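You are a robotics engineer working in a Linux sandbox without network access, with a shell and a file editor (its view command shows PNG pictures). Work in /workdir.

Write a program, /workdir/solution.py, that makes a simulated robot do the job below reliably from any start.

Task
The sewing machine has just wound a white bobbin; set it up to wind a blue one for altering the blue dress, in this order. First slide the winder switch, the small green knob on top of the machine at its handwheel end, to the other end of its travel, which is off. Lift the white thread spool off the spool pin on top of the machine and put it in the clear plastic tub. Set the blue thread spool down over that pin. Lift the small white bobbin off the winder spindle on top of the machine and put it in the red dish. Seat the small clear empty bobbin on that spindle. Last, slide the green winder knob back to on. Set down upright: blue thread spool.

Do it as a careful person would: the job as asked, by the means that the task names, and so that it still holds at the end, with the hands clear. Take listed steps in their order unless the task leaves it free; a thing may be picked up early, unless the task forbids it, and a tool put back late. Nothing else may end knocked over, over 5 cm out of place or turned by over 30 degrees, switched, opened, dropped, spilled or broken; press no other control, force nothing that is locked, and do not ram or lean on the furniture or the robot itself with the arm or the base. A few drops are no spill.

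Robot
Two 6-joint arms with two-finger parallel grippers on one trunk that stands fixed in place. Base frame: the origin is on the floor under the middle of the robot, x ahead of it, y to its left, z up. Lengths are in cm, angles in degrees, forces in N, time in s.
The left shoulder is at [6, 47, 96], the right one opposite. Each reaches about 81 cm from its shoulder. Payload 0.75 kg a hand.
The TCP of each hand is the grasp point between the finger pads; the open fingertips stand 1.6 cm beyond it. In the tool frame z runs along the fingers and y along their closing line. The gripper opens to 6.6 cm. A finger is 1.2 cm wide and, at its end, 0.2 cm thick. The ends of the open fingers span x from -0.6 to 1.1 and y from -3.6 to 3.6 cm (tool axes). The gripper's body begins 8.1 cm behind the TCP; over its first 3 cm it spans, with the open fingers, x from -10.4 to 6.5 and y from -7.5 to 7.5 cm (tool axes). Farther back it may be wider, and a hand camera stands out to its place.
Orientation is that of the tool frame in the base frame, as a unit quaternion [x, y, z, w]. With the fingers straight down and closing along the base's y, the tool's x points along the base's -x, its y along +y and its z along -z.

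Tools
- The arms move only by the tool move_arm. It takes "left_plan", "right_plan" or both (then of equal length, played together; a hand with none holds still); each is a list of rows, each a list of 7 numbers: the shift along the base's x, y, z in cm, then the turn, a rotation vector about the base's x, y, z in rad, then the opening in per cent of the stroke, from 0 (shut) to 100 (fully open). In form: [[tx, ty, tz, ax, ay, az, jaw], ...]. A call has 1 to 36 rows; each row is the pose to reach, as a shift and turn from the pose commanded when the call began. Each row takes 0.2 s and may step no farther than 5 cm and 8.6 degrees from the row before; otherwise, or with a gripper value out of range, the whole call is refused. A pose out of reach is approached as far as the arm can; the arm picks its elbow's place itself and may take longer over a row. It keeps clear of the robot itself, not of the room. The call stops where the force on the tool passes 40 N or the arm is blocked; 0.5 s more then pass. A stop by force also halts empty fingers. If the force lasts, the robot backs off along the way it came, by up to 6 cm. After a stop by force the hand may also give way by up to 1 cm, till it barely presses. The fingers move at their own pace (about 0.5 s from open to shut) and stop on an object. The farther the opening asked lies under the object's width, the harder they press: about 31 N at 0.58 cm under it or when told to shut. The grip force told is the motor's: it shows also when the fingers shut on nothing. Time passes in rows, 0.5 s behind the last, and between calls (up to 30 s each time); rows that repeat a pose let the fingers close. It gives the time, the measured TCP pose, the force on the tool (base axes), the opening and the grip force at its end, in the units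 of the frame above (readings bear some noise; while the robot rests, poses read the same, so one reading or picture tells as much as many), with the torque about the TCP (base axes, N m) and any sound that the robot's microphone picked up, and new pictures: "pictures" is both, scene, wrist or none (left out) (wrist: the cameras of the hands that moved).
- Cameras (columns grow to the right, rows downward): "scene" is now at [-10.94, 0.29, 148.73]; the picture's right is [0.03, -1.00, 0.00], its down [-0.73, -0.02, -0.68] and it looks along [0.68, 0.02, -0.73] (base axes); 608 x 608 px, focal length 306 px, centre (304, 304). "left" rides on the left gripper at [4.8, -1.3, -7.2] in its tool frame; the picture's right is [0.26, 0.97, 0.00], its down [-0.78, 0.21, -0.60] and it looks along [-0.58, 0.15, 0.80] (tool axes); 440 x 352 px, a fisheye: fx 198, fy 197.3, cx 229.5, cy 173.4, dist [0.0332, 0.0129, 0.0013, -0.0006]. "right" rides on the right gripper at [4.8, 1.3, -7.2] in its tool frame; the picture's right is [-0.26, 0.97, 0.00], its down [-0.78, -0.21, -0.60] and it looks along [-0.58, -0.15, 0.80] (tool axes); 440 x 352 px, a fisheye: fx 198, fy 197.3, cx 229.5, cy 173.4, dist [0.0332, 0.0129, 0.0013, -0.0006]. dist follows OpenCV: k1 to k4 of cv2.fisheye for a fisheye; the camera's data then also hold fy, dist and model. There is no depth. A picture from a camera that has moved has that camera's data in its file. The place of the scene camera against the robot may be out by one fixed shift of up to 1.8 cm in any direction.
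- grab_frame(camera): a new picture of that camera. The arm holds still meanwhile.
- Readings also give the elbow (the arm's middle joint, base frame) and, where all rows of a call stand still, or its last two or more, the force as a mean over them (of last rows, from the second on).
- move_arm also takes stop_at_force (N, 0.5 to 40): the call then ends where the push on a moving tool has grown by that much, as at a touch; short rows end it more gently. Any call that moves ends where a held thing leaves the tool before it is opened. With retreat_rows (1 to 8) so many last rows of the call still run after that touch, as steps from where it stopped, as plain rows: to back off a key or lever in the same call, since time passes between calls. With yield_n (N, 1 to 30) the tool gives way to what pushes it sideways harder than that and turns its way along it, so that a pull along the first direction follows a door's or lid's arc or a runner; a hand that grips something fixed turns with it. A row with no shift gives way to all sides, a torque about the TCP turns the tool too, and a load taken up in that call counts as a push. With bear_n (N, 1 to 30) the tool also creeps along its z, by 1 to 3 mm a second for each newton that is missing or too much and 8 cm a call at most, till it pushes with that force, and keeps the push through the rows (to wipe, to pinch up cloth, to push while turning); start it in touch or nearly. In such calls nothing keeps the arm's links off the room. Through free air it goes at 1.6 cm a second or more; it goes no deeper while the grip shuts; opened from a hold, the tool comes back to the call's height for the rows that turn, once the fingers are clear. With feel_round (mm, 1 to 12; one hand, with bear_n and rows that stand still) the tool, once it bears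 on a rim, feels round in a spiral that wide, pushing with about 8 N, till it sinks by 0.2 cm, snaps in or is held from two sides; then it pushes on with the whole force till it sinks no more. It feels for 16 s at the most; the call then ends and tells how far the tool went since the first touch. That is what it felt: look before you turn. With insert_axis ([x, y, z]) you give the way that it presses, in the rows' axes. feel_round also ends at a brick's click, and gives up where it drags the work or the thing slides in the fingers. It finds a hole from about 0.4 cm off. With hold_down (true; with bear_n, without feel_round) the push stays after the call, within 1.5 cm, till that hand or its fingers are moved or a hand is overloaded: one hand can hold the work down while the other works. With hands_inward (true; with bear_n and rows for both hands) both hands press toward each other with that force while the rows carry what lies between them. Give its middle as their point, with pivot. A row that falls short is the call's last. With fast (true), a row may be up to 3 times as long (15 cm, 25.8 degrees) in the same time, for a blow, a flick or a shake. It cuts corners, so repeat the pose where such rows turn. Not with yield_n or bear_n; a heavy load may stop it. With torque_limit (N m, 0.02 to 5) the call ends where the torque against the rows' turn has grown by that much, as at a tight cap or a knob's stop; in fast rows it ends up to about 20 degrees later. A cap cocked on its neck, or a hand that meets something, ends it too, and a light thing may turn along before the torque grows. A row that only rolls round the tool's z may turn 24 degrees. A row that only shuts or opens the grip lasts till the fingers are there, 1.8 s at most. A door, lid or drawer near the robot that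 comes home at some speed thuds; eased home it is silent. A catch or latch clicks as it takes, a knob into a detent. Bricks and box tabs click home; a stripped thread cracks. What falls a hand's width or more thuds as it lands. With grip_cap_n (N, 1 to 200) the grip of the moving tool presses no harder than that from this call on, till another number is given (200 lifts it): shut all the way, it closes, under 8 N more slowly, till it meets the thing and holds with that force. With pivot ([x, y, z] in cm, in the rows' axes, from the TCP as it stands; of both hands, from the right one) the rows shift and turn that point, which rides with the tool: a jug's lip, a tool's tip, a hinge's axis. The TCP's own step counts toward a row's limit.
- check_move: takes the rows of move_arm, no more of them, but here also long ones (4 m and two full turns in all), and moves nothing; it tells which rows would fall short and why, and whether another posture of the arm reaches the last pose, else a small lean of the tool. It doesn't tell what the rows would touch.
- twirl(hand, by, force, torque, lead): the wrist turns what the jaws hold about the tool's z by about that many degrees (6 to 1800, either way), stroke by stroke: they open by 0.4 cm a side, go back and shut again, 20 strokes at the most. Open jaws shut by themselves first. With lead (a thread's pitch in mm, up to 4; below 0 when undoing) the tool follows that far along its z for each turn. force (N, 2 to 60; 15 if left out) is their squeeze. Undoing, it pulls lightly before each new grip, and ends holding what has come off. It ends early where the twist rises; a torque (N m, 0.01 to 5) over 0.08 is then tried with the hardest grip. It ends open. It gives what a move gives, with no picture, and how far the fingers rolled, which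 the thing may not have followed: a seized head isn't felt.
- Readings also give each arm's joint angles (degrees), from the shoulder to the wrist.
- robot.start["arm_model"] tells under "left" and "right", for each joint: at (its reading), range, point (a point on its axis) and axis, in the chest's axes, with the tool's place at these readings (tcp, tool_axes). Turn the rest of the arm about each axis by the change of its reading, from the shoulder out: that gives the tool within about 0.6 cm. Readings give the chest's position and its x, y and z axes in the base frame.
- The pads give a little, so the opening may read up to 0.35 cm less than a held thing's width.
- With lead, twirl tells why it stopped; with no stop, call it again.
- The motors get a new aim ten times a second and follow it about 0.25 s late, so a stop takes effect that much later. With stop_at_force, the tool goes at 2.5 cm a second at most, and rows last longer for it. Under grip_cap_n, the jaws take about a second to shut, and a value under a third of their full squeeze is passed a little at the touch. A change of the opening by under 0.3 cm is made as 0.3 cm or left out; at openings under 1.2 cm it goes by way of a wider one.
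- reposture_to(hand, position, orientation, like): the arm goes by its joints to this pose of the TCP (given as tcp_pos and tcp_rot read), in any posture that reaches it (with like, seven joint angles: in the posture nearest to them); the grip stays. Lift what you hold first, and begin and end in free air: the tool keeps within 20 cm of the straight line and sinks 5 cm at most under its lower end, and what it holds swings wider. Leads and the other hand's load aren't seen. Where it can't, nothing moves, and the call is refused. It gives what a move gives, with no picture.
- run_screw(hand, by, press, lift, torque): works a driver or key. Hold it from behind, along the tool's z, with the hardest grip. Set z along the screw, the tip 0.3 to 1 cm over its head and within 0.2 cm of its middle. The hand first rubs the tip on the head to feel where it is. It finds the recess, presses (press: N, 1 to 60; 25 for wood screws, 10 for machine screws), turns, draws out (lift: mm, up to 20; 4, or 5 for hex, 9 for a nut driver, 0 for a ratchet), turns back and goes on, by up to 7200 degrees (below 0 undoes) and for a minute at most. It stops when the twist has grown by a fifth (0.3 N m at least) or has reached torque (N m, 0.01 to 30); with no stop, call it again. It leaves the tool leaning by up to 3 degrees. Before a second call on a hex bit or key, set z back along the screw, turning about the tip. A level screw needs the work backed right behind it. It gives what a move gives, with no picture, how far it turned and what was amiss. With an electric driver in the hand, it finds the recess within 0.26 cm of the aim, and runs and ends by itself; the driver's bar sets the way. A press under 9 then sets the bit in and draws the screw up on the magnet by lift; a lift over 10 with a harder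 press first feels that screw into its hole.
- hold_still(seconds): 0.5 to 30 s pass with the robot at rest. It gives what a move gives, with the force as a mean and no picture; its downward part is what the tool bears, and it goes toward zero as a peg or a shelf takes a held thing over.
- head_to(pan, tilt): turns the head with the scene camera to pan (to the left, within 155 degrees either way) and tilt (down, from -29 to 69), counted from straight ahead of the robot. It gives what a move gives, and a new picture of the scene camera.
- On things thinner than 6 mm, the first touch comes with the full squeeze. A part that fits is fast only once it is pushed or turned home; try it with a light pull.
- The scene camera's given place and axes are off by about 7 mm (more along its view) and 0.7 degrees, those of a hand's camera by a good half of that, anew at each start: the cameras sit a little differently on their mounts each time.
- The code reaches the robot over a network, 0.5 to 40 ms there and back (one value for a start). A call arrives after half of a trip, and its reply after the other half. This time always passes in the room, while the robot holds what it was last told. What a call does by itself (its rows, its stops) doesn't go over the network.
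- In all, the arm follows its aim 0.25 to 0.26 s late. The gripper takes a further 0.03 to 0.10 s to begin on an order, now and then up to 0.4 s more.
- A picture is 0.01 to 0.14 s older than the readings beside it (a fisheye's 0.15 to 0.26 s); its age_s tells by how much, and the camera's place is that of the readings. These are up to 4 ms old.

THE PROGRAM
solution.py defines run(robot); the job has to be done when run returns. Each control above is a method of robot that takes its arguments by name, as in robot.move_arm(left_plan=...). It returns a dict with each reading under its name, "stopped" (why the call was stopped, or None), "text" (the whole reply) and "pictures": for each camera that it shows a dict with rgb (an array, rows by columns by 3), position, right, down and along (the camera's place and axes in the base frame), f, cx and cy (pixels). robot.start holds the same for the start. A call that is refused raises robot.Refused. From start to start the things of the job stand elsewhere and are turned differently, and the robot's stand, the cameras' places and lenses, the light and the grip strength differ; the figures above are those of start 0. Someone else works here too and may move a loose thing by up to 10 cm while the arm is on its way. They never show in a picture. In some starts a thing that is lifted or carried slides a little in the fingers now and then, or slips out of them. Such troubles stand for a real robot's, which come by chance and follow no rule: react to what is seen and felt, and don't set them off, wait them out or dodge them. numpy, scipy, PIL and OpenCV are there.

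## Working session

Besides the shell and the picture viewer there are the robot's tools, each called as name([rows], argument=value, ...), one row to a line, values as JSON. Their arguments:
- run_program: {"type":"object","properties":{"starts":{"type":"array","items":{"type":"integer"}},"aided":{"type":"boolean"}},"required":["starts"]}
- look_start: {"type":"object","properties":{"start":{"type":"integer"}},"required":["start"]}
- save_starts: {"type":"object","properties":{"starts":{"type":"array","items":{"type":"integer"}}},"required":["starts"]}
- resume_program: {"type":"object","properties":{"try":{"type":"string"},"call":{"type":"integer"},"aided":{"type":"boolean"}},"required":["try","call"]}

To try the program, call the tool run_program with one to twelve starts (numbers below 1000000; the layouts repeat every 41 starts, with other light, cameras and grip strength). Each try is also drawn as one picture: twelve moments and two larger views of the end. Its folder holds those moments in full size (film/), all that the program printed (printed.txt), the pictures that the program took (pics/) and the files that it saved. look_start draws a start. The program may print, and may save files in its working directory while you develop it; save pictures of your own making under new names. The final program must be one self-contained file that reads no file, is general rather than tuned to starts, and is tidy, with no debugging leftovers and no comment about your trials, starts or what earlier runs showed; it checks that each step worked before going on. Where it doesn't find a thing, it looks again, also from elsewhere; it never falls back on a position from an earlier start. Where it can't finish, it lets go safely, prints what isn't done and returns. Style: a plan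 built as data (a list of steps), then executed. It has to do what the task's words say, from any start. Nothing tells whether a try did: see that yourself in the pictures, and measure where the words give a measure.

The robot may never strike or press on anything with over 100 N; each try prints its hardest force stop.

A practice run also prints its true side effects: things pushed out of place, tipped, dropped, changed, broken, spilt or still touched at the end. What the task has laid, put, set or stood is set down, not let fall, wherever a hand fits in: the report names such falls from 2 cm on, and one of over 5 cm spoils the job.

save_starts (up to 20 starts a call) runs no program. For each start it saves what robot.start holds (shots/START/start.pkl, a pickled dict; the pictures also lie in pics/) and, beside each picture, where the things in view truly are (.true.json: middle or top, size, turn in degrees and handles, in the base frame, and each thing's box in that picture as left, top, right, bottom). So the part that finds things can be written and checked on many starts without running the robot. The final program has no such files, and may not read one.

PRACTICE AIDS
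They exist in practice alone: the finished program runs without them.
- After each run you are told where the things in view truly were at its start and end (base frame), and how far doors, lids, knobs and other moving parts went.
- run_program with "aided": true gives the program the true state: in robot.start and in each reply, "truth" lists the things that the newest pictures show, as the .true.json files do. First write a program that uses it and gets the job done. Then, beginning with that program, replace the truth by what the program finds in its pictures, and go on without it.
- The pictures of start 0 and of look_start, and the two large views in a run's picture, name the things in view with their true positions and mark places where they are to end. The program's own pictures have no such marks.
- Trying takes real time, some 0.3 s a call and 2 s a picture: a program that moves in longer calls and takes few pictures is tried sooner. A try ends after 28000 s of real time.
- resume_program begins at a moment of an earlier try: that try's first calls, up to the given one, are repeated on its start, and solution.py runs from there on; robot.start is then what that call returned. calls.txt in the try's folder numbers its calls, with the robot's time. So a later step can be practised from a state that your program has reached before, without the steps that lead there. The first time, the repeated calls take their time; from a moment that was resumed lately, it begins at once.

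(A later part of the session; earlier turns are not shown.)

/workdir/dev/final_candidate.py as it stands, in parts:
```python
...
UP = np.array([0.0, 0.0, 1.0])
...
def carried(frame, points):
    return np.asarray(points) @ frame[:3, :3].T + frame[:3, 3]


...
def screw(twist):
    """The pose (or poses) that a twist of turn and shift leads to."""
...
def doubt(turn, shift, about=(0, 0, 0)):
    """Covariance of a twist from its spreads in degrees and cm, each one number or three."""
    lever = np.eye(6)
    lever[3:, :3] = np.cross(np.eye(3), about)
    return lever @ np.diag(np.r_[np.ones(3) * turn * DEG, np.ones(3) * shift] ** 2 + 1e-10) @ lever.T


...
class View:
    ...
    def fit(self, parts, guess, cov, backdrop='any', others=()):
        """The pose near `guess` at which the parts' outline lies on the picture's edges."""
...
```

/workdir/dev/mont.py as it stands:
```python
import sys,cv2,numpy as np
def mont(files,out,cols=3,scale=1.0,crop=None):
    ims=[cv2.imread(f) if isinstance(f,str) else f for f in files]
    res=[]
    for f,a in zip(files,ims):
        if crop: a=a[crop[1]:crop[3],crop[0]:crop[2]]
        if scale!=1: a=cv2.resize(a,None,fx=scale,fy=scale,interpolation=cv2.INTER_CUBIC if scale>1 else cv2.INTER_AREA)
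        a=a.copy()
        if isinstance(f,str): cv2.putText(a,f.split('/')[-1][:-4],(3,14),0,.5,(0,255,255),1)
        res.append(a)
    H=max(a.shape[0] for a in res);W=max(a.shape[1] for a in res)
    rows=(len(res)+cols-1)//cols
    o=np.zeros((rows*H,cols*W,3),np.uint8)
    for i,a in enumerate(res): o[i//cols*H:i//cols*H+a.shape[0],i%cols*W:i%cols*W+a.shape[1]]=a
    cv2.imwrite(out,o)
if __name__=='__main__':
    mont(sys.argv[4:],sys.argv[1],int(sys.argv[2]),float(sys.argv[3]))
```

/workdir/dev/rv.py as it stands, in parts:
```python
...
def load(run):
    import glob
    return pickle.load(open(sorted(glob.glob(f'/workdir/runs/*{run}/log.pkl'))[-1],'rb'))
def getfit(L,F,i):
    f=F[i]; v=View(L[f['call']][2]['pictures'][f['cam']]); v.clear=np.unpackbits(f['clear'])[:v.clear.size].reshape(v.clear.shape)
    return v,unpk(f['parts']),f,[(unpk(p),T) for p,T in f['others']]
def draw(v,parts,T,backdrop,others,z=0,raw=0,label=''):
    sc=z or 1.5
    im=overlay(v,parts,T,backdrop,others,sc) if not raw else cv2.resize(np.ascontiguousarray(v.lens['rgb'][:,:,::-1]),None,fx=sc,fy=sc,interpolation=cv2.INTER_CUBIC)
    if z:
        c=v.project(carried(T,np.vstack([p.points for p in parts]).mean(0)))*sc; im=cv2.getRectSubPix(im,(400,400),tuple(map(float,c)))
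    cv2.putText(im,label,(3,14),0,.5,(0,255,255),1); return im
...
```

```bash
cd /workdir; cat dev/mock.py dev/wrap.py dev/ed.py dev/rv.py dev/lib.py; ls shots | head -60; ls runs | tail -20
```

```text
import sys; sys.path.insert(0,'/workdir/dev')
import lib
from lib import *
G=lib.__dict__
class Mock:
    class Refused(Exception): pass
    def __init__(s,st):
        s.start=st; s.cmd={h:pose(st[h+'_tcp_pos'],Rotation.from_quat(st[h+'_tcp_rot']).as_matrix()) for h in SHOULDERS}; s.r=dict(st); s.t=0; s.minq=9; s.n=0
    def move_arm(s,pictures='none',**k):
        h='left' if 'left_plan' in k else 'right'; rows=np.array(k[h+'_plan']); c=s.cmd[h]; last=c; s.n+=1
        assert len(rows)<=36
        for r in rows:
            T=pose(c[:3,3]+r[:3],Rotation.from_rotvec(r[3:6]).as_matrix()@c[:3,:3])
            assert norm(T[:3,3]-last[:3,3])<5 and norm(rotvec(T@inv(last)))<8.6*DEG; last=T
        s.cmd[h]=T; s.t+=.2*len(rows)+.5
        a=s.room.arms[h]; q=unchain(inv(a.shoulder)@T); q=q+Lag().expected(q,np.zeros(6)); T=a.shoulder@chain(q)[0]
        w=rows[-1,6]*.066
        if w<.1: w=2*s.want.kind.radius
        s.r.update({h+'_tcp_pos':T[:3,3],h+'_tcp_rot':Rotation.from_matrix(T[:3,:3]).as_quat(),h+'_width':w,'stopped':None}); return dict(s.r)
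def trial(s,edit=None,verbose=False):
    T=truth(s); M=mpose(T); rob=Mock(shot(s)); place={}
    for t in T:
        if 'centre' in t and t['centre'][2]<82: place[{'notions tub':'tub','thread spool':'blue spool','pin dish':'dish','empty bobbin':'clear bobbin'}[t['name']]]=inv(M)@pose((*t['centre'][:2],76),about_z(t['yaw']*DEG))
    place.setdefault('clear bobbin',pose((0,-11,0)))
    if edit: M=edit(M,place)
    notes=[]
    def find_machine(room):
        rob.room=room; room.stand=np.r_[M[:3,3],rotvec(M)[2]]; room.arms={h:Arm(room,h) for h in SHOULDERS}
    def look(a): a.mount=np.eye(4); return True
    def search(room,t):
        if t.name!='tub': look_at(nearest_arm(room,RIGHT_OF_MACHINE),RIGHT_OF_MACHINE,20)
        for n in (['tub'] if t.name=='tub' else ('blue spool','dish','clear bobbin')): room.things[n].pose=place[n].copy()
    st=[0]
    def read_switch(a):
        if st[0]%2==0: notes.append(f'{a.side[0]}S({np.degrees(np.arctan2(a.tool[1,2],a.tool[0,2])):.0f},{np.degrees(np.arccos(-a.tool[2,2])):.0f})')
        st[0]+=1; return SWITCH[['on','off','off','on'][(st[0]-1)%4]]
    def take(a,t,fr,tilt): rob.want=t; notes.append(f'{a.side[0]}T({np.degrees(np.arctan2(fr[1,0],fr[0,0])):.0f},{tilt})'); return O['take'](a,t,fr,tilt)
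    def way_into(a,b):
        m,w=best_way(a,b,a.load,a.load.pose); notes.append(f'{a.side[0]}P({w and w[1]},{w and w[2]}){m:.1f}'); return O['way_into'](a,b)
    def bg(a,t,b):
        r=O["best_grasp"](a,t,b); r[1] and notes.append(f"{a.side[0]}m{r[0]:.1f}"); return r
    def lower(a,t,d):
        peck=d==.8; a.slide(raised(t,-d if peck else 0),pace=.35,free=False); return 0 if peck else d
    def fp(a,b,c):
        r=O['find_path'](a,b,c)
        if r is None or len(r)>1: notes.append(f'<{r and len(r)}>')
        return r
    def db(a): notes.append('!!')
    Arm.look=look; Lag.learn=lambda *a:None
    G.update(search=search,read_switch=read_switch,sight=lambda *a,**k:True,take=take,way_into=way_into,best_grasp=bg,lower=lower,find_path=fp,draw_back=db,print=lambda s:notes.append(s[:90]) if s[0]=='n' else 0)
    PLAN[0]=(PLAN[0][0],find_machine,{})
    t0=time.time(); run(rob); print(s,M[:2,3],'t%.0f n%d cpu%.0f'%(rob.t,rob.n,time.time()-t0),' '.join(notes),flush=True)
O=dict(G)
if __name__=='__main__':
    for s in map(int,sys.argv[1:]): trial(s)


# ======== practice harness ========
import pickle, time, traceback, sys, os
np.set_printoptions(suppress=True, linewidth=200, precision=2)
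_LOG=[]; _TXT=[]; _FITS=[]; _NP=[0]; _CALLS=[0]
def _say(*a): _TXT.append(' '.join(str(x) for x in a))
_SNAP=[]; _ROOM=[]
def _snap():
    if not _ROOM: return None
    r=_ROOM[0]
    A={h:dict({k:v for k,v in a.__dict__.items() if k not in('room','view','lag','load')},lag=(a.lag.state.copy(),a.lag.cov.copy()),load=a.load and a.load.name) for h,a in r.arms.items()}
    T={n:dict({k:v for k,v in t.__dict__.items() if k not in('parts','kind','hull','peg')},peg=t.peg and ('PIN' if t.peg is PIN else 'SPINDLE')) for n,t in r.things.items()}
    return pickle.dumps((A,T,{k:v for k,v in r.__dict__.items() if k not in('robot','arms','things')}))
def _restore(room,run,call):
    A,T,R=pickle.loads(pickle.load(open(f'/workdir/runs/{run}/snap.pkl','rb'))[call]); room.__dict__.update(R)
    for n,t in T.items(): room.things[n].__dict__.update(t,peg=t['peg'] and globals()[t['peg']])
    for h,d in A.items():
        a=room.arms[h]=Arm(room,h); lag=a.lag; lag.state,lag.cov=d['lag']; a.__dict__.update(d,lag=lag,load=d['load'] and room.things[d['load']])
_FAULTS=[]
def _pop_faults(start):
    if _SETS:
        dice=np.random.default_rng(int(start['pictures']['scene']['rgb'].sum())); f=_SETS[dice.integers(len(_SETS))]
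        _FAULTS.extend(f(dice) if callable(f) else f); print('faults',_FAULTS)
_HELD={}
def _drop(k):
    """('drop',name,side,cm of path since the grasp)"""
    for a in _ROOM[0].arms.values() if _ROOM else ():
        rows=k.get(a.side+'_plan')
        if not rows: continue
        if not a.load: _HELD[a.side]=0; continue
        P=np.array([[0,0,0]]+[r[:3] for r in rows]); run=_HELD.get(a.side,0)+np.cumsum(norm(np.diff(P,axis=0),axis=1)); _HELD[a.side]=run[-1]
        for f in _FAULTS:
            if f[:3]==('drop',a.load.name,a.side) and run[-1]>f[3] and a.opening==0:
                _FAULTS.remove(f); i=int(np.argmax(run>f[3])); r=rows[i][:6]
                k[a.side+'_plan']=rows[:i+1][:28]+[r+[100*(a.width+.7)/6.6]]*3+[r+[0]]*4; _say('  INJECT',f); return True
def _shift(where,room):
    """('move',name,where,dx,dy): the belief is put beside the truth"""
    for f in list(_FAULTS):
        if f[0]=='move' and f[2]==where and room.things[f[1]].pose is not None and not room.holder(room.things[f[1]]):
            _FAULTS.remove(f); t=room.things[f[1]]; t.pose=pose((f[3],f[4],0))@t.pose; _say('  INJECT',f)
class _Rob:
    def __init__(s,r): s.r=r; s.start=r.start; s.Refused=r.Refused; _LOG.append(('start',{},r.start))
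    def __getattr__(s,n):
        def f(**k):
            _SNAP.append(_snap())
            cut=n=='move_arm' and _drop(k)
            r=getattr(s.r,n)(**k)
            if cut: r=dict(r,stopped='injected slip')
            _LOG.append((n,k,dict(r))); _CALLS[0]+=1
            if r.get('stopped'): _say('  !! stopped',r['stopped'],'|',r['text'][:300])
            for l in r['text'].split('\n'):
                if 'sound' in l.lower() or 'heard' in l.lower(): _say('  ~~',l[:200])
            return r
        return f
def _wrap(o,n,after):
    f=getattr(o,n) if not isinstance(o,dict) else o[n]
    def g(*a,**k):
        r=f(*a,**k); after(r,*a,**k); return r
    if isinstance(o,dict): o[n]=g
    else: setattr(o,n,g)
def _pname(parts): return {len(MACHINE):'machine',len(MACHINE)+1:'machine',6:'fingers'}.get(len(parts),'/'.join(str(p.colour) for p in parts))
def _fit(r,v,parts,guess,cov,backdrop='any',others=()):
    idx=next((i for i in range(len(_LOG)-1,-1,-1) if any(p is v.lens for p in _LOG[i][2].get('pictures',{}).values())),-1)
    d=inv(guess)@r.pose
    mv=norm(carried(d,(0,4,29))-(0,4,29)) if len(parts)>10 else d[:3,3]
    _say(f'    fit#{len(_FITS)} call{idx} {_pname(parts)} share {r.share:.2f} n {r.count} moved',np.round(mv,2),rotvec(d)/DEG)
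    pk=lambda P:[(p.colour,p.points.astype(np.float32)) for p in P] if len(P)<9 else ('M',len(P),P[-1].colour,P[-1].points.astype(np.float32))
    _FITS.append(dict(call=idx,cam=[k for k,p in _LOG[idx][2]['pictures'].items() if p is v.lens][0],parts=pk(parts),guess=guess,cov=cov,backdrop=backdrop,others=[(pk(p),f) for p,f in others],clear=np.packbits(v.clear),res=tuple(r)))
_wrap(View,'fit',_fit)
_wrap(Room,'__init__',lambda r,room,*a:_ROOM.append(room))
def _fol(r,a,track,free=True):
    T=a.tool; W=a.tool_at(track[-1],a.state); rep=_LOG[-1][2]
    _say(f'  {a.side[0]} call{_CALLS[0]} t{rep["t"]:.0f} n{len(track)}{"" if free else " C"} at',T[:3,3],'err',T[:3,3]-W[:3,3],'dq',(a.joints-track[-1])/DEG,'w',a.width,'F',rep[a.side+'_contact_force'])
_wrap(Arm,'follow',_fol)
def _look(r,a):
    s=''
    if a.load: s=f'load {a.load.name} grip {carried(a.load.pose,UP*a.load.kind.grip)} tilt {np.degrees(np.arccos(-a.load.pose[2,2])):.1f} foot {foot(a)} axis {(a.tool@a.load.pose)[:2,2]/DEG}'
    _say(f'  look {r} tool',a.tool[:3,3],'off',a.state[:6]/DEG,'left',a.state[16:19]/DEG,a.state[19:],s)
_wrap(Arm,'look',_look)
_wrap(Arm,'grip',lambda r,a,o,**k:_say(f'  grip call{_CALLS[0]}',round(o,2),'->',a.width,_LOG[-1][2][a.side+'_grasp_force']))
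_G=globals()
_wrap(_G,'choose',lambda r,a,*x,**k:_say('  choose',r if not isinstance(r,np.ndarray) else r[:3,3]))
_wrap(_G,'sight',lambda r,a,t,*x,**k:_say('  sight',t.name,r,None if t.pose is None else t.pose[:3,3]))
_wrap(_G,'spot',lambda r,room,v,g,t,around,reach,fallen:_say('  spot',t.name,around,fallen,None if t.pose is None else (t.pose[:3,3],t.pose[:3,2],bool(t.peg))))
_wrap(_G,'best_grasp',lambda r,a,t,b:_say('  best_grasp',a.side,t.name,round(r[0],2),r[1] and (round(np.degrees(np.arctan2(r[1][0][1,0],r[1][0][0,0]))),r[1][1])))
_wrap(_G,'way_into',lambda r,*a:_say('  way',r))
_wrap(Arm,'route',lambda r,*a:len(r)>1 and _say('  route',len(r)))
_wrap(_G,'search',lambda r,room,t:_shift('search',room))
_wrap(_G,'stand_in',lambda r,a,*x:_shift('stand_in',a.room))
def _enter(n):
    f=_G[n]
    def g(*a,**k):
        _say('==',n,f'call{_CALLS[0]}',[getattr(x,'name',getattr(x,'side','')) for x in a])
        try: return f(*a,**k)
        except Trouble as e: _say('  xx',n,e); raise
    _G[n]=g
for _n in ('take','stand_in','thread_onto','let_go','search','read_switch','look_at'):
    if _n in _G: _enter(_n)
def _step(f):
    def g(*a,**k):
        try: return f(*a,**k)
        except Exception as e: _say('  XX',f'c{_CALLS[0]}',e); raise
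    return g
PLAN[:]=[(w,_step(f),k) for w,f,k in PLAN]
_run=run
def run(robot):
    t0=time.process_time(); _pop_faults(robot.start)
    try: _run(_Rob(robot))
    except Exception: traceback.print_exc(file=sys.stdout); _say(traceback.format_exc())
    finally:
        print('calls',_CALLS[0],'cpu %.0f'%(time.process_time()-t0),'troubles',[l[5:] for l in _TXT if l.startswith('  XX')][:8])
        open('log.txt','w').write('\n'.join(_TXT)); pickle.dump((_LOG,_FITS),open('log.pkl','wb')); pickle.dump(_SNAP,open('snap.pkl','wb'))
def sub(p,*pairs):
    p='/workdir/dev/'+p; s=open(p).read()
    for a,b in pairs:
        assert s.count(a)==1,(p,a,s.count(a)); s=s.replace(a,b)
    open(p,'w').write(s)
def between(p,a,b,new):
    p='/workdir/dev/'+p; s=open(p).read(); i=s.index(a); j=s.index(b,i) if b else len(s); open(p,'w').write(s[:i]+new+s[j:])
"""rv.py run fit-numbers... : overlays of logged fits.  options: z=zoom (crop round the outline), c=cols, raw=1"""
import sys; sys.path.insert(0,'/workdir/dev')
from lib import *
def unpk(P):
    if isinstance(P,tuple): return (MACHINE+[Part(P[2],P[3])])[:P[1]] if P[1]>len(MACHINE) else MACHINE[:P[1]]
    return [Part(c,p) for c,p in P]
def load(run):
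    import glob
    return pickle.load(open(sorted(glob.glob(f'/workdir/runs/*{run}/log.pkl'))[-1],'rb'))
def getfit(L,F,i):
    f=F[i]; v=View(L[f['call']][2]['pictures'][f['cam']]); v.clear=np.unpackbits(f['clear'])[:v.clear.size].reshape(v.clear.shape)
    return v,unpk(f['parts']),f,[(unpk(p),T) for p,T in f['others']]
def draw(v,parts,T,backdrop,others,z=0,raw=0,label=''):
    sc=z or 1.5
    im=overlay(v,parts,T,backdrop,others,sc) if not raw else cv2.resize(np.ascontiguousarray(v.lens['rgb'][:,:,::-1]),None,fx=sc,fy=sc,interpolation=cv2.INTER_CUBIC)
    if z:
        c=v.project(carried(T,np.vstack([p.points for p in parts]).mean(0)))*sc; im=cv2.getRectSubPix(im,(400,400),tuple(map(float,c)))
    cv2.putText(im,label,(3,14),0,.5,(0,255,255),1); return im
if __name__=='__main__':
    L,F=load(sys.argv[1]); o=dict(a.split('=') for a in sys.argv[2:] if '=' in a); ims=[]
    for i in [int(a) for a in sys.argv[2:] if '=' not in a]:
        v,parts,f,others=getfit(L,F,i)
        ims.append(draw(v,parts,f['res'][0],f['backdrop'],others,int(o.get('z',0)),int(o.get('raw',0)),f"#{i} call{f['call']} {f['res'][2]:.2f}"))
    mont(ims,'/tmp/m.png',int(o.get('c',4 if 'z' in o else 3)),float(o.get('s',1)))
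import glob,sys,types,os; os.environ["OMP_NUM_THREADS"]=os.environ["OPENBLAS_NUM_THREADS"]="1"
def source(): return ''.join(open(f).read() for f in sorted(glob.glob('/workdir/dev/src/*.py')))
exec(compile(source(),'/tmp/sol_src.py','exec')); open('/tmp/sol_src.py','w').write(source())
import pickle,json,time
from mont import mont
np.set_printoptions(suppress=True,linewidth=200,precision=2)
def shot(s): return pickle.load(open(f'/workdir/shots/{s}/start.pkl','rb'))
def truth(s):
    T=[]
    for c in('scene','right','left'): T+=json.load(open(f'/workdir/shots/{s}/pics/000_{c}.true.json'))['things']
    return T
def mpose(T):
    w=[t for t in T if t['name']=='bobbin winder'][0]
    return pose([w['top'][0],w['top'][1],76.],about_z((w['yaw']+90)*DEG))
def overlay(v,parts,frame,backdrop='any',others=(),sc=2,im=None):
    if im is None:
        im=v.lens['rgb'][:,:,::-1].copy(); m=v.clear==0; im[m]=im[m]*.75+np.array([30,0,0])
        im=cv2.resize(im,None,fx=sc,fy=sc,interpolation=cv2.INTER_CUBIC)
    o=v.outline(parts,frame,backdrop,3,others)
    if len(o.points):
        u,n=v.trace(o,frame); k=v.shows(u)
        if k.any():
            off,q=v.edges(u[k],n[k],o.cues[k],2)
            for p,a,b in zip(u[k],off,q):
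                cv2.circle(im,tuple(int(x) for x in (p+.5)*sc),1,(0,255,0) if b>0 and abs(a)<1.2 else (0,0,255) if b>0 else (255,0,255),-1)
    return im
0
1
10
11
12
13
14
15
16
17
18
19
2
20
21
22
23
24
25
26
27
28
29
3
4
5
6
7
8
9
016_start16708
016_start16750
016_start16793
016_start16836
016_start16878
017_start16466
017_start20525
017_start24625
018_start30
018_start31
018_start32
018_start33
018_start34
018_start35
018_start36
018_start37
018_start38
018_start39
018_start40
019_start37
```

save_starts(starts=[30,31,32,33,34,35,36,37,38,39,40])

```text
shots/30: start.pkl, pics/000_scene.true.json, pics/000_right.true.json, pics/000_left.true.json
shots/31: start.pkl, pics/000_scene.true.json, pics/000_right.true.json, pics/000_left.true.json
shots/32: start.pkl, pics/000_scene.true.json, pics/000_right.true.json, pics/000_left.true.json
shots/33: start.pkl, pics/000_scene.true.json, pics/000_right.true.json, pics/000_left.true.json
shots/34: start.pkl, pics/000_scene.true.json, pics/000_right.true.json, pics/000_left.true.json
shots/35: start.pkl, pics/000_scene.true.json, pics/000_right.true.json, pics/000_left.true.json
shots/36: start.pkl, pics/000_scene.true.json, pics/000_right.true.json, pics/000_left.true.json
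shots/37: start.pkl, pics/000_scene.true.json, pics/000_right.true.json, pics/000_left.true.json
shots/38: start.pkl, pics/000_scene.true.json, pics/000_right.true.json, pics/000_left.true.json
shots/39: start.pkl, pics/000_scene.true.json, pics/000_right.true.json, pics/000_left.true.json
shots/40: start.pkl, pics/000_scene.true.json, pics/000_right.true.json, pics/000_left.true.json
```

```bash
cd /workdir; grep -n "" runs/019_start37/log.txt | sed -n '/== take.*blue/,+70p' | cut -c1-260 | head -120
```

```text
157:== take call58 ['left', 'blue spool', '', '']
158:  route 3
159:  l call59 t163 n22 at [-14.42  -7.23   8.96] err [-0.13 -0.02 -0.13] dq [-0.06  0.26 -0.32 -0.29  0.17 -0.04] w 4.4 F [-1.3, 0.0, -1.6]
160:    fit#69 call60 machine share 0.80 n 169 moved 0.09 [-0.13 -0.01 -0.1 ]
161:  look True tool [-14.48  -7.2    8.98] off [ 0.15 -0.38  0.24  0.23 -0.43  0.68] left [-0.16  0.04 -0.05] [0.07 0.03 0.  ] 
162:    fit#70 call60 pale/blue/pale/lit/dark share 0.94 n 199 moved [-0.19 -0.05 -0.04] [ 0. -0. -0.]
163:  sight blue spool True [-12.27  -8.    -0.03]
164:  l call61 t165 n5 at [-13.33  -7.85   6.03] err [-0.04 -0.22  0.08] dq [-0.04  0.16 -0.42  0.15 -0.08 -0.37] w 4.4 F [5.6, -7.6, -2.1]
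165:    fit#71 call62 machine share 0.82 n 135 moved 0.11 [ 0.05  0.01 -0.15]
166:  look True tool [-13.39  -7.86   6.02] off [ 0.14 -0.36  0.18  0.25 -0.39  0.64] left [-0.18  0.02 -0.16] [ 0.11  0.02 -0.01] 
167:    fit#72 call62 pale/blue/pale/lit/dark share 0.91 n 261 moved [-0.01 -0.03 -0.03] [ 0. -0. -0.]
168:  sight blue spool True [-12.29  -8.02  -0.06]
169:  l call63 t168 n3 at [-12.5   -8.01   3.96] err [ 0.02 -0.07  0.12] dq [-0.   -0.16  0.12  0.18 -0.21  0.13] w 4.4 F [-8.4, 9.8, -1.3]
170:    fit#73 call64 machine share 0.81 n 108 moved 0.11 [ 0.06  0.05 -0.04]
171:  look True tool [-12.54  -8.02   3.89] off [ 0.13 -0.34  0.19  0.27 -0.38  0.61] left [-0.16 -0.02 -0.2 ] [0.15 0.   0.02] 
172:    fit#74 call64 pale/blue/pale/lit/dark share 0.94 n 306 moved [-0.01 -0.   -0.06] [ 0.  0. -0.]
173:  sight blue spool True [-12.3   -8.02  -0.12]
174:  grip call65 3.36 -> 3.41 0.1
175:  grip call66 0 -> 2.73 19.9
176:  l call67 t173 n4 at [-12.56  -8.27   5.33] err [-0.   -0.2  -0.11] dq [ 0.04  0.64 -1.06 -0.22  0.49  0.26] w 2.73 F [10.4, -14.8, -2.8]
177:    fit#75 call68 pale/blue/pale/lit/dark share 0.94 n 227 moved [-0.01 -0.06  0.08] [-0.71  0.25 -0.  ]
178:    fit#76 call68 machine share 0.69 n 102 moved 0.07 [-0.02  0.06  0.01]
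179:  look True tool [-12.53  -8.3    5.39] off [ 0.13 -0.33  0.2   0.27 -0.36  0.61] left [-0.18 -0.06 -0.15] [ 0.1  -0.01 -0.  ] load blue spool grip [ 0.29 -0.02  0.96] tilt 30.4 foot [-12.35  -8.43   1.41] axis [0.45 0.44]
180:== thread_onto call68 ['left', '']
181:  way (array([ 2. ,  8.5, 28.3]), -70, 0)
182:  route 3
183:  l call70 t184 n38 at [ 2.04  8.77 38.93] err [ 0.1   0.04 -0.05] dq [ 0.24 -0.1   0.25 -0.2  -0.27  0.21] w 2.73 F [5.5, -2.8, 2.3]
184:    fit#77 call71 pale/blue/pale/lit/dark share 0.72 n 223 moved [ 0.41  0.08 -0.1 ] [ 0.33 -2.   -0.  ]
185:    fit#78 call71 pale/blue/pale/lit/dark share 0.63 n 220 moved [ 0.5   0.03 -0.15] [-0.29 -1.69 -0.  ]
186:    fit#79 call71 pale/blue/pale/lit/dark share 0.62 n 220 moved [ 0.51  0.03 -0.16] [-0.35 -1.66 -0.  ]
187:    fit#80 call71 machine share 0.78 n 282 moved 0.08 [ 0.1  -0.03  0.1 ]
188:  look True tool [ 2.05  8.67 39.02] off [ 0.12 -0.36  0.2   0.24 -0.34  0.63] left [ 0.07 -0.07  0.03] [-0.02 -0.03 -0.02] load blue spool grip [0.08 0.05 1.21] tilt 28.4 foot [ 2.32  8.07 34.95] axis [-0.83  1.99]
189:  l call72 t186 n2 at [ 1.91  9.08 38.31] err [0.12 0.12 0.11] dq [ 0.16 -0.11 -0.08  0.12  0.14  0.47] w 2.73 F [6.3, -3.4, 3.6]
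190:  l call73 t188 n2 at [ 1.76  9.12 38.15] err [-0.02  0.16 -0.04] dq [ 0.06 -0.05  0.02  0.    0.42  0.23] w 2.73 F [-2.9, 2.0, -5.6]
191:  l call74 t189 n2 at [ 1.71  9.   38.17] err [-0.07  0.04 -0.03] dq [-0.08 -0.13  0.21  0.02 -0.06 -0.39] w 2.73 F [1.9, -0.8, -0.9]
192:  l call75 t191 n2 at [ 1.74  8.97 38.12] err [-0.04  0.01 -0.07] dq [ 0.01  0.09 -0.04 -0.12  0.2  -0.06] w 2.73 F [-1.2, -1.7, -2.5]
193:    fit#81 call76 pale/blue/pale/lit/dark share 0.66 n 222 moved [ 0.05  0.06 -0.03] [0.55 0.16 0.  ]
194:    fit#82 call76 pale/blue/pale/lit/dark share 0.66 n 219 moved [ 0.06  0.07 -0.04] [0.56 0.27 0.  ]
195:    fit#83 call76 pale/blue/pale/lit/dark share 0.66 n 219 moved [ 0.06  0.07 -0.04] [0.57 0.28 0.  ]
196:    fit#84 call76 machine share 0.80 n 254 moved 0.04 [-0.02  0.07 -0.04]
197:  look True tool [ 1.77  8.97 38.12] off [ 0.12 -0.37  0.21  0.26 -0.34  0.61] left [-0.01 -0.06  0.02] [-0.02 -0.01 -0.02] load blue spool grip [0.04 0.08 1.26] tilt 28.6 foot [ 2.05  8.5  33.98] axis [-0.3  -0.55]
198:  l call77 t194 n6 C at [ 1.84  9.05 37.41] err [0.11 0.04 0.58] dq [ 0.27 -0.57 -0.1  -0.28 -0.49  0.19] w 2.73 F [1.6, -1.1, 5.5]
199:    fit#85 call78 pale/blue/pale/lit/dark share 0.65 n 220 moved [ 0.02  0.02 -0.02] [ 0.01  0.06 -0.  ]
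200:    fit#86 call78 pale/blue/pale/lit/dark share 0.66 n 219 moved [ 0.02  0.02 -0.02] [ 0.02  0.11 -0.  ]
201:    fit#87 call78 pale/blue/pale/lit/dark share 0.65 n 219 moved [ 0.02  0.02 -0.02] [ 0.02  0.11 -0.  ]
202:    fit#88 call78 machine share 0.82 n 247 moved 0.04 [0.04 0.05 0.  ]
203:  look True tool [ 1.86  9.04 37.42] off [ 0.12 -0.37  0.21  0.26 -0.32  0.62] left [-0.03 -0.1   0.03] [-0.04  0.   -0.02] load blue spool grip [0.02 0.1  1.3 ] tilt 28.7 foot [ 2.17  8.42 33.29] axis [-0.29  1.09]
204:  l call79 t197 n2 at [ 1.94  9.03 37.78] err [ 0.08 -0.01 -0.25] dq [0.03 0.22 0.12 0.15 0.02 0.01] w 2.73 F [-3.7, 3.4, -8.0]
205:    fit#89 call80 pale/blue/pale/lit/dark share 0.65 n 220 moved [ 0.01  0.01 -0.01] [ 0.13  0.1  -0.  ]
206:    fit#90 call80 pale/blue/pale/lit/dark share 0.65 n 220 moved [ 0.01  0.01 -0.01] [ 0.13  0.11 -0.  ]
207:    fit#91 call80 pale/blue/pale/lit/dark share 0.65 n 220 moved [ 0.01  0.01 -0.01] [ 0.13  0.12 -0.  ]
208:    fit#92 call80 machine share 0.79 n 254 moved 0.04 [ 0.04 -0.03  0.01]
209:  look True tool [ 1.91  9.04 37.77] off [ 0.12 -0.37  0.21  0.26 -0.31  0.63] left [ 0.01 -0.11  0.02] [-0.02 -0.02 -0.01] load blue spool grip [0.01 0.1  1.31] tilt 28.8 foot [ 2.22  8.45 33.62] axis [-0.35  0.59]
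210:  l call81 t200 n2 at [ 1.82  9.08 38.14] err [ 0.11  0.03 -0.11] dq [ 0.15 -0.07  0.31  0.   -0.33 -0.09] w 2.73 F [4.2, -1.6, 2.1]
211:  l call82 t202 n2 at [ 1.75  9.07 38.23] err [ 0.04  0.02 -0.02] dq [0.03 0.02 0.   0.07 0.02 0.15] w 2.73 F [-0.1, 0.4, -4.3]
212:    fit#93 call83 pale/blue/pale/lit/dark share 0.65 n 220 moved [-0.   -0.    0.01] [-0.05 -0.11 -0.  ]
213:    fit#94 call83 pale/blue/pale/lit/dark share 0.65 n 220 moved [-0.   -0.    0.01] [-0.05 -0.12 -0.  ]
214:    fit#95 call83 pale/blue/pale/lit/dark share 0.65 n 220 moved [-0.01 -0.    0.01] [-0.05 -0.12 -0.  ]
215:    fit#96 call83 machine share 0.80 n 254 moved 0.02 [0.01 0.02 0.01]
216:  look True tool [ 1.76  9.07 38.25] off [ 0.12 -0.38  0.21  0.26 -0.32  0.63] left [-0.   -0.12  0.03] [-0.03 -0.01 -0.02] load blue spool grip [0.02 0.1  1.3 ] tilt 28.7 foot [ 2.06  8.53 34.09] axis [-0.13  0.03]
217:  l call84 t205 n2 at [ 1.71  8.97 38.03] err [-0.01 -0.07  0.02] dq [-0.1   0.01 -0.01  0.12 -0.19  0.03] w 2.73 F [6.0, -1.8, 2.5]
218:  l call85 t206 n2 at [ 1.57  9.06 37.99] err [-0.14  0.02 -0.01] dq [-0.15 -0.04  0.01 -0.03  0.18 -0.05] w 2.73 F [-3.2, 0.6, -2.8]
219:  l call86 t208 n2 at [ 1.88  8.99 38.09] err [ 0.16 -0.06  0.08] dq [ 0.36 -0.05  0.04 -0.41 -0.44  0.52] w 2.73 F [2.6, 0.1, -0.4]
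220:  l call87 t209 n2 at [ 1.72  9.03 38.06] err [ 0.01 -0.02  0.05] dq [-0.05  0.02 -0.11  0.11  0.04 -0.07] w 2.73 F [-1.0, -0.7, -3.3]
221:    fit#97 call88 pale/blue/pale/lit/dark share 0.65 n 220 moved [ 0.    0.01 -0.  ] [ 0.08  0.04 -0.  ]
222:    fit#98 call88 pale/blue/pale/lit/dark share 0.65 n 220 moved [ 0.    0.01 -0.  ] [ 0.08  0.04 -0.  ]
223:    fit#99 call88 pale/blue/pale/lit/dark share 0.65 n 220 moved [ 0.    0.01 -0.  ] [ 0.08  0.04 -0.  ]
224:    fit#100 call88 machine share 0.79 n 254 moved 0.02 [-0.    0.01  0.01]
225:  look True tool [ 1.73  9.04 38.05] off [ 0.12 -0.38  0.21  0.26 -0.32  0.63] left [-0.   -0.12  0.05] [-0.01 -0.   -0.02] load blue spool grip [0.02 0.1  1.31] tilt 28.7 foot [ 2.03  8.5  33.89] axis [-0.16 -0.05]
226:  l call89 t212 n6 C at [ 1.71  9.13 37.46] err [0.   0.08 0.6 ] dq [ 0.02 -0.53 -0.3   0.06 -0.05  0.08] w 2.73 F [0.6, -0.4, 3.9]
227:    fit#101 call90 pale/blue/pale/lit/dark share 0.65 n 219 moved [ 0. -0. -0.] [-0.08 -0.02 -0.  ]
```

```bash
cd /workdir; python dev/rv.py 019_start37 75 77 81 85 z=3 c=4; cp /tmp/m.png /tmp/m1.png; python dev/rv.py 019_start37 75 77 81 85 z=3 c=4 raw=1; python -c "
import cv2,numpy as np
cv2.imwrite('/tmp/m.png',np.vstack([cv2.imread('/tmp/m1.png'),cv2.imread('/tmp/m.png')]))"
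```

```text
(no output)
```

View /tmp/m.png

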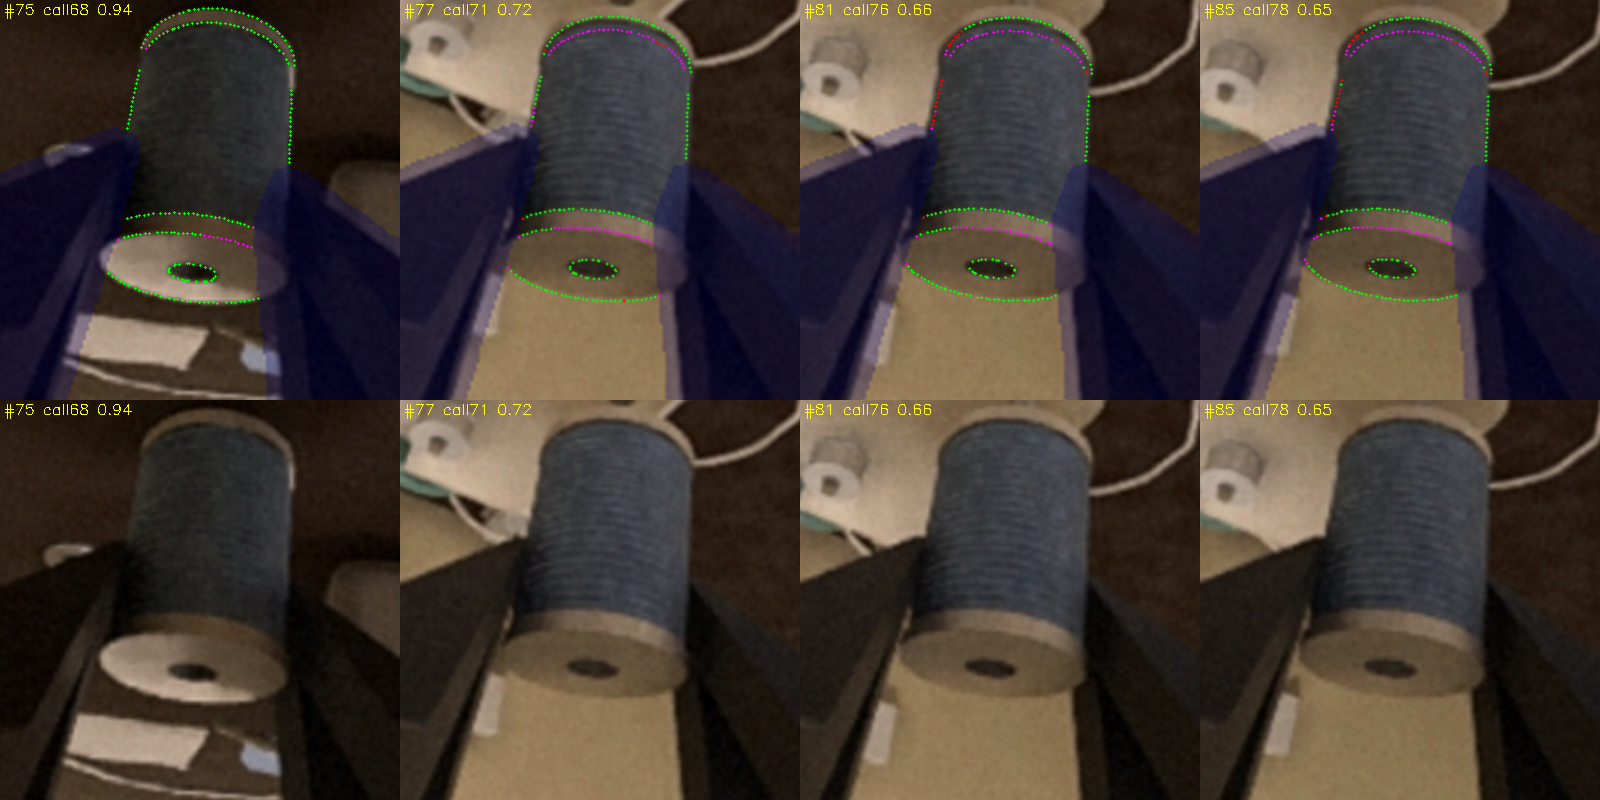

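```bash
cd /workdir; cat > /tmp/t1.py <<'E'
import sys; sys.path.insert(0,'/workdir/dev')
from rv import *
L,F=load('019_start37')
A,T,R=pickle.loads(pickle.load(open('/workdir/runs/019_start37/snap.pkl','rb'))[70])
mount=A['left']['mount']; print(mount)
def desc(fr):
    P=mount@fr; return f"grip {carried(P,UP*3)} tilt {np.degrees(np.arccos(-P[2,2])):.1f} roll {np.degrees(P[1,2]):.1f} foot {P[:3,3]}"
ims=[]
for i in (75,77,81):
    v,parts,f,o=getfit(L,F,i); print(i,'guess',desc(f['guess']),'\n   res',desc(f['res'][0]),f['res'][2])
    dice=np.random.default_rng(1); res=[]
    g=F[75]['res'][0]
    for k in range(25):
        c=doubt((1,4,0),(.25,.05,.25),(0,0,3)); gg=g@screw(np.linalg.cholesky(c)@dice.normal(size=6))
        r=v.fit(parts,gg,doubt((1,2,0),(.1,.05,.1),(0,0,3))); res.append(r)
    res.sort(key=lambda r:-r.share)
    for r in res[:6]: print('    ',round(r.share,2),r.count,desc(r.pose))
    ims.append(draw(v,parts,res[0].pose,'any',(),3))
    ims.append(draw(v,parts,g,'any',(),3))
mont(ims,'/tmp/m.png',4,1)
E
python /tmp/t1.py
```

```text
[[ 0.25 -0.78 -0.58  5.3 ]
 [ 0.97  0.2   0.15 -1.53]
 [-0.   -0.59  0.8  -7.11]
 [ 0.    0.    0.    1.  ]]
75 guess grip [ 0.34 -0.    1.03] tilt 30.2 roll -0.3 foot [1.85 0.01 3.63] 
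   res grip [ 0.29 -0.02  0.96] tilt 30.4 roll 0.4 foot [ 1.81 -0.04  3.55] 0.9383259911894273
     0.95 231 grip [ 0.3  -0.01  0.95] tilt 30.3 roll 0.7 foot [ 1.81 -0.05  3.54]
     0.95 229 grip [ 0.29 -0.02  0.96] tilt 30.3 roll 0.5 foot [ 1.81 -0.05  3.55]
     0.95 228 grip [ 0.29 -0.02  0.97] tilt 30.5 roll 0.5 foot [ 1.81 -0.04  3.56]
     0.95 228 grip [ 0.28 -0.02  0.98] tilt 30.5 roll 0.5 foot [ 1.81 -0.04  3.56]
     0.95 228 grip [ 0.29 -0.02  0.96] tilt 30.4 roll 0.4 foot [ 1.81 -0.05  3.55]
     0.95 228 grip [ 0.29 -0.01  0.98] tilt 30.3 roll 0.5 foot [ 1.8  -0.04  3.57]
77 guess grip [ 0.29 -0.02  0.96] tilt 30.4 roll 0.4 foot [ 1.81 -0.04  3.55] 
   res grip [0.08 0.05 1.21] tilt 28.4 roll 0.1 foot [1.5  0.04 3.84] 0.7174887892376681
     0.81 227 grip [0.25 0.01 1.07] tilt 31.3 roll 0.6 foot [ 1.81 -0.03  3.63]
     0.81 227 grip [ 0.31 -0.02  0.95] tilt 30.6 roll 0.7 foot [ 1.84 -0.06  3.53]
     0.8 229 grip [ 0.3  -0.02  0.97] tilt 30.6 roll 0.3 foot [ 1.82 -0.04  3.55]
     0.8 228 grip [ 0.3  -0.02  0.97] tilt 30.7 roll 0.6 foot [ 1.84 -0.05  3.54]
     0.8 228 grip [ 0.3  -0.02  0.97] tilt 30.6 roll 0.4 foot [ 1.82 -0.04  3.55]
     0.8 228 grip [ 0.29 -0.02  0.98] tilt 30.7 roll 0.4 foot [ 1.83 -0.04  3.55]
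81 guess grip [0.08 0.05 1.21] tilt 28.4 roll 0.1 foot [1.5  0.04 3.84] 
   res grip [0.04 0.08 1.26] tilt 28.6 roll -0.4 foot [1.48 0.11 3.9 ] 0.6621621621621622
     0.87 229 grip [ 0.29 -0.02  0.98] tilt 30.8 roll 0.4 foot [ 1.83 -0.04  3.56]
     0.87 228 grip [ 0.29 -0.02  0.98] tilt 30.7 roll 0.7 foot [ 1.83 -0.05  3.56]
     0.87 228 grip [ 0.29 -0.02  0.97] tilt 30.6 roll 0.3 foot [ 1.82 -0.04  3.55]
     0.87 226 grip [ 0.31 -0.02  0.95] tilt 30.5 roll 0.8 foot [ 1.83 -0.06  3.54]
     0.86 228 grip [ 0.32 -0.03  0.94] tilt 30.6 roll 0.7 foot [ 1.85 -0.06  3.52]
     0.86 228 grip [ 0.3  -0.02  0.97] tilt 30.8 roll 0.6 foot [ 1.84 -0.05  3.55]
```

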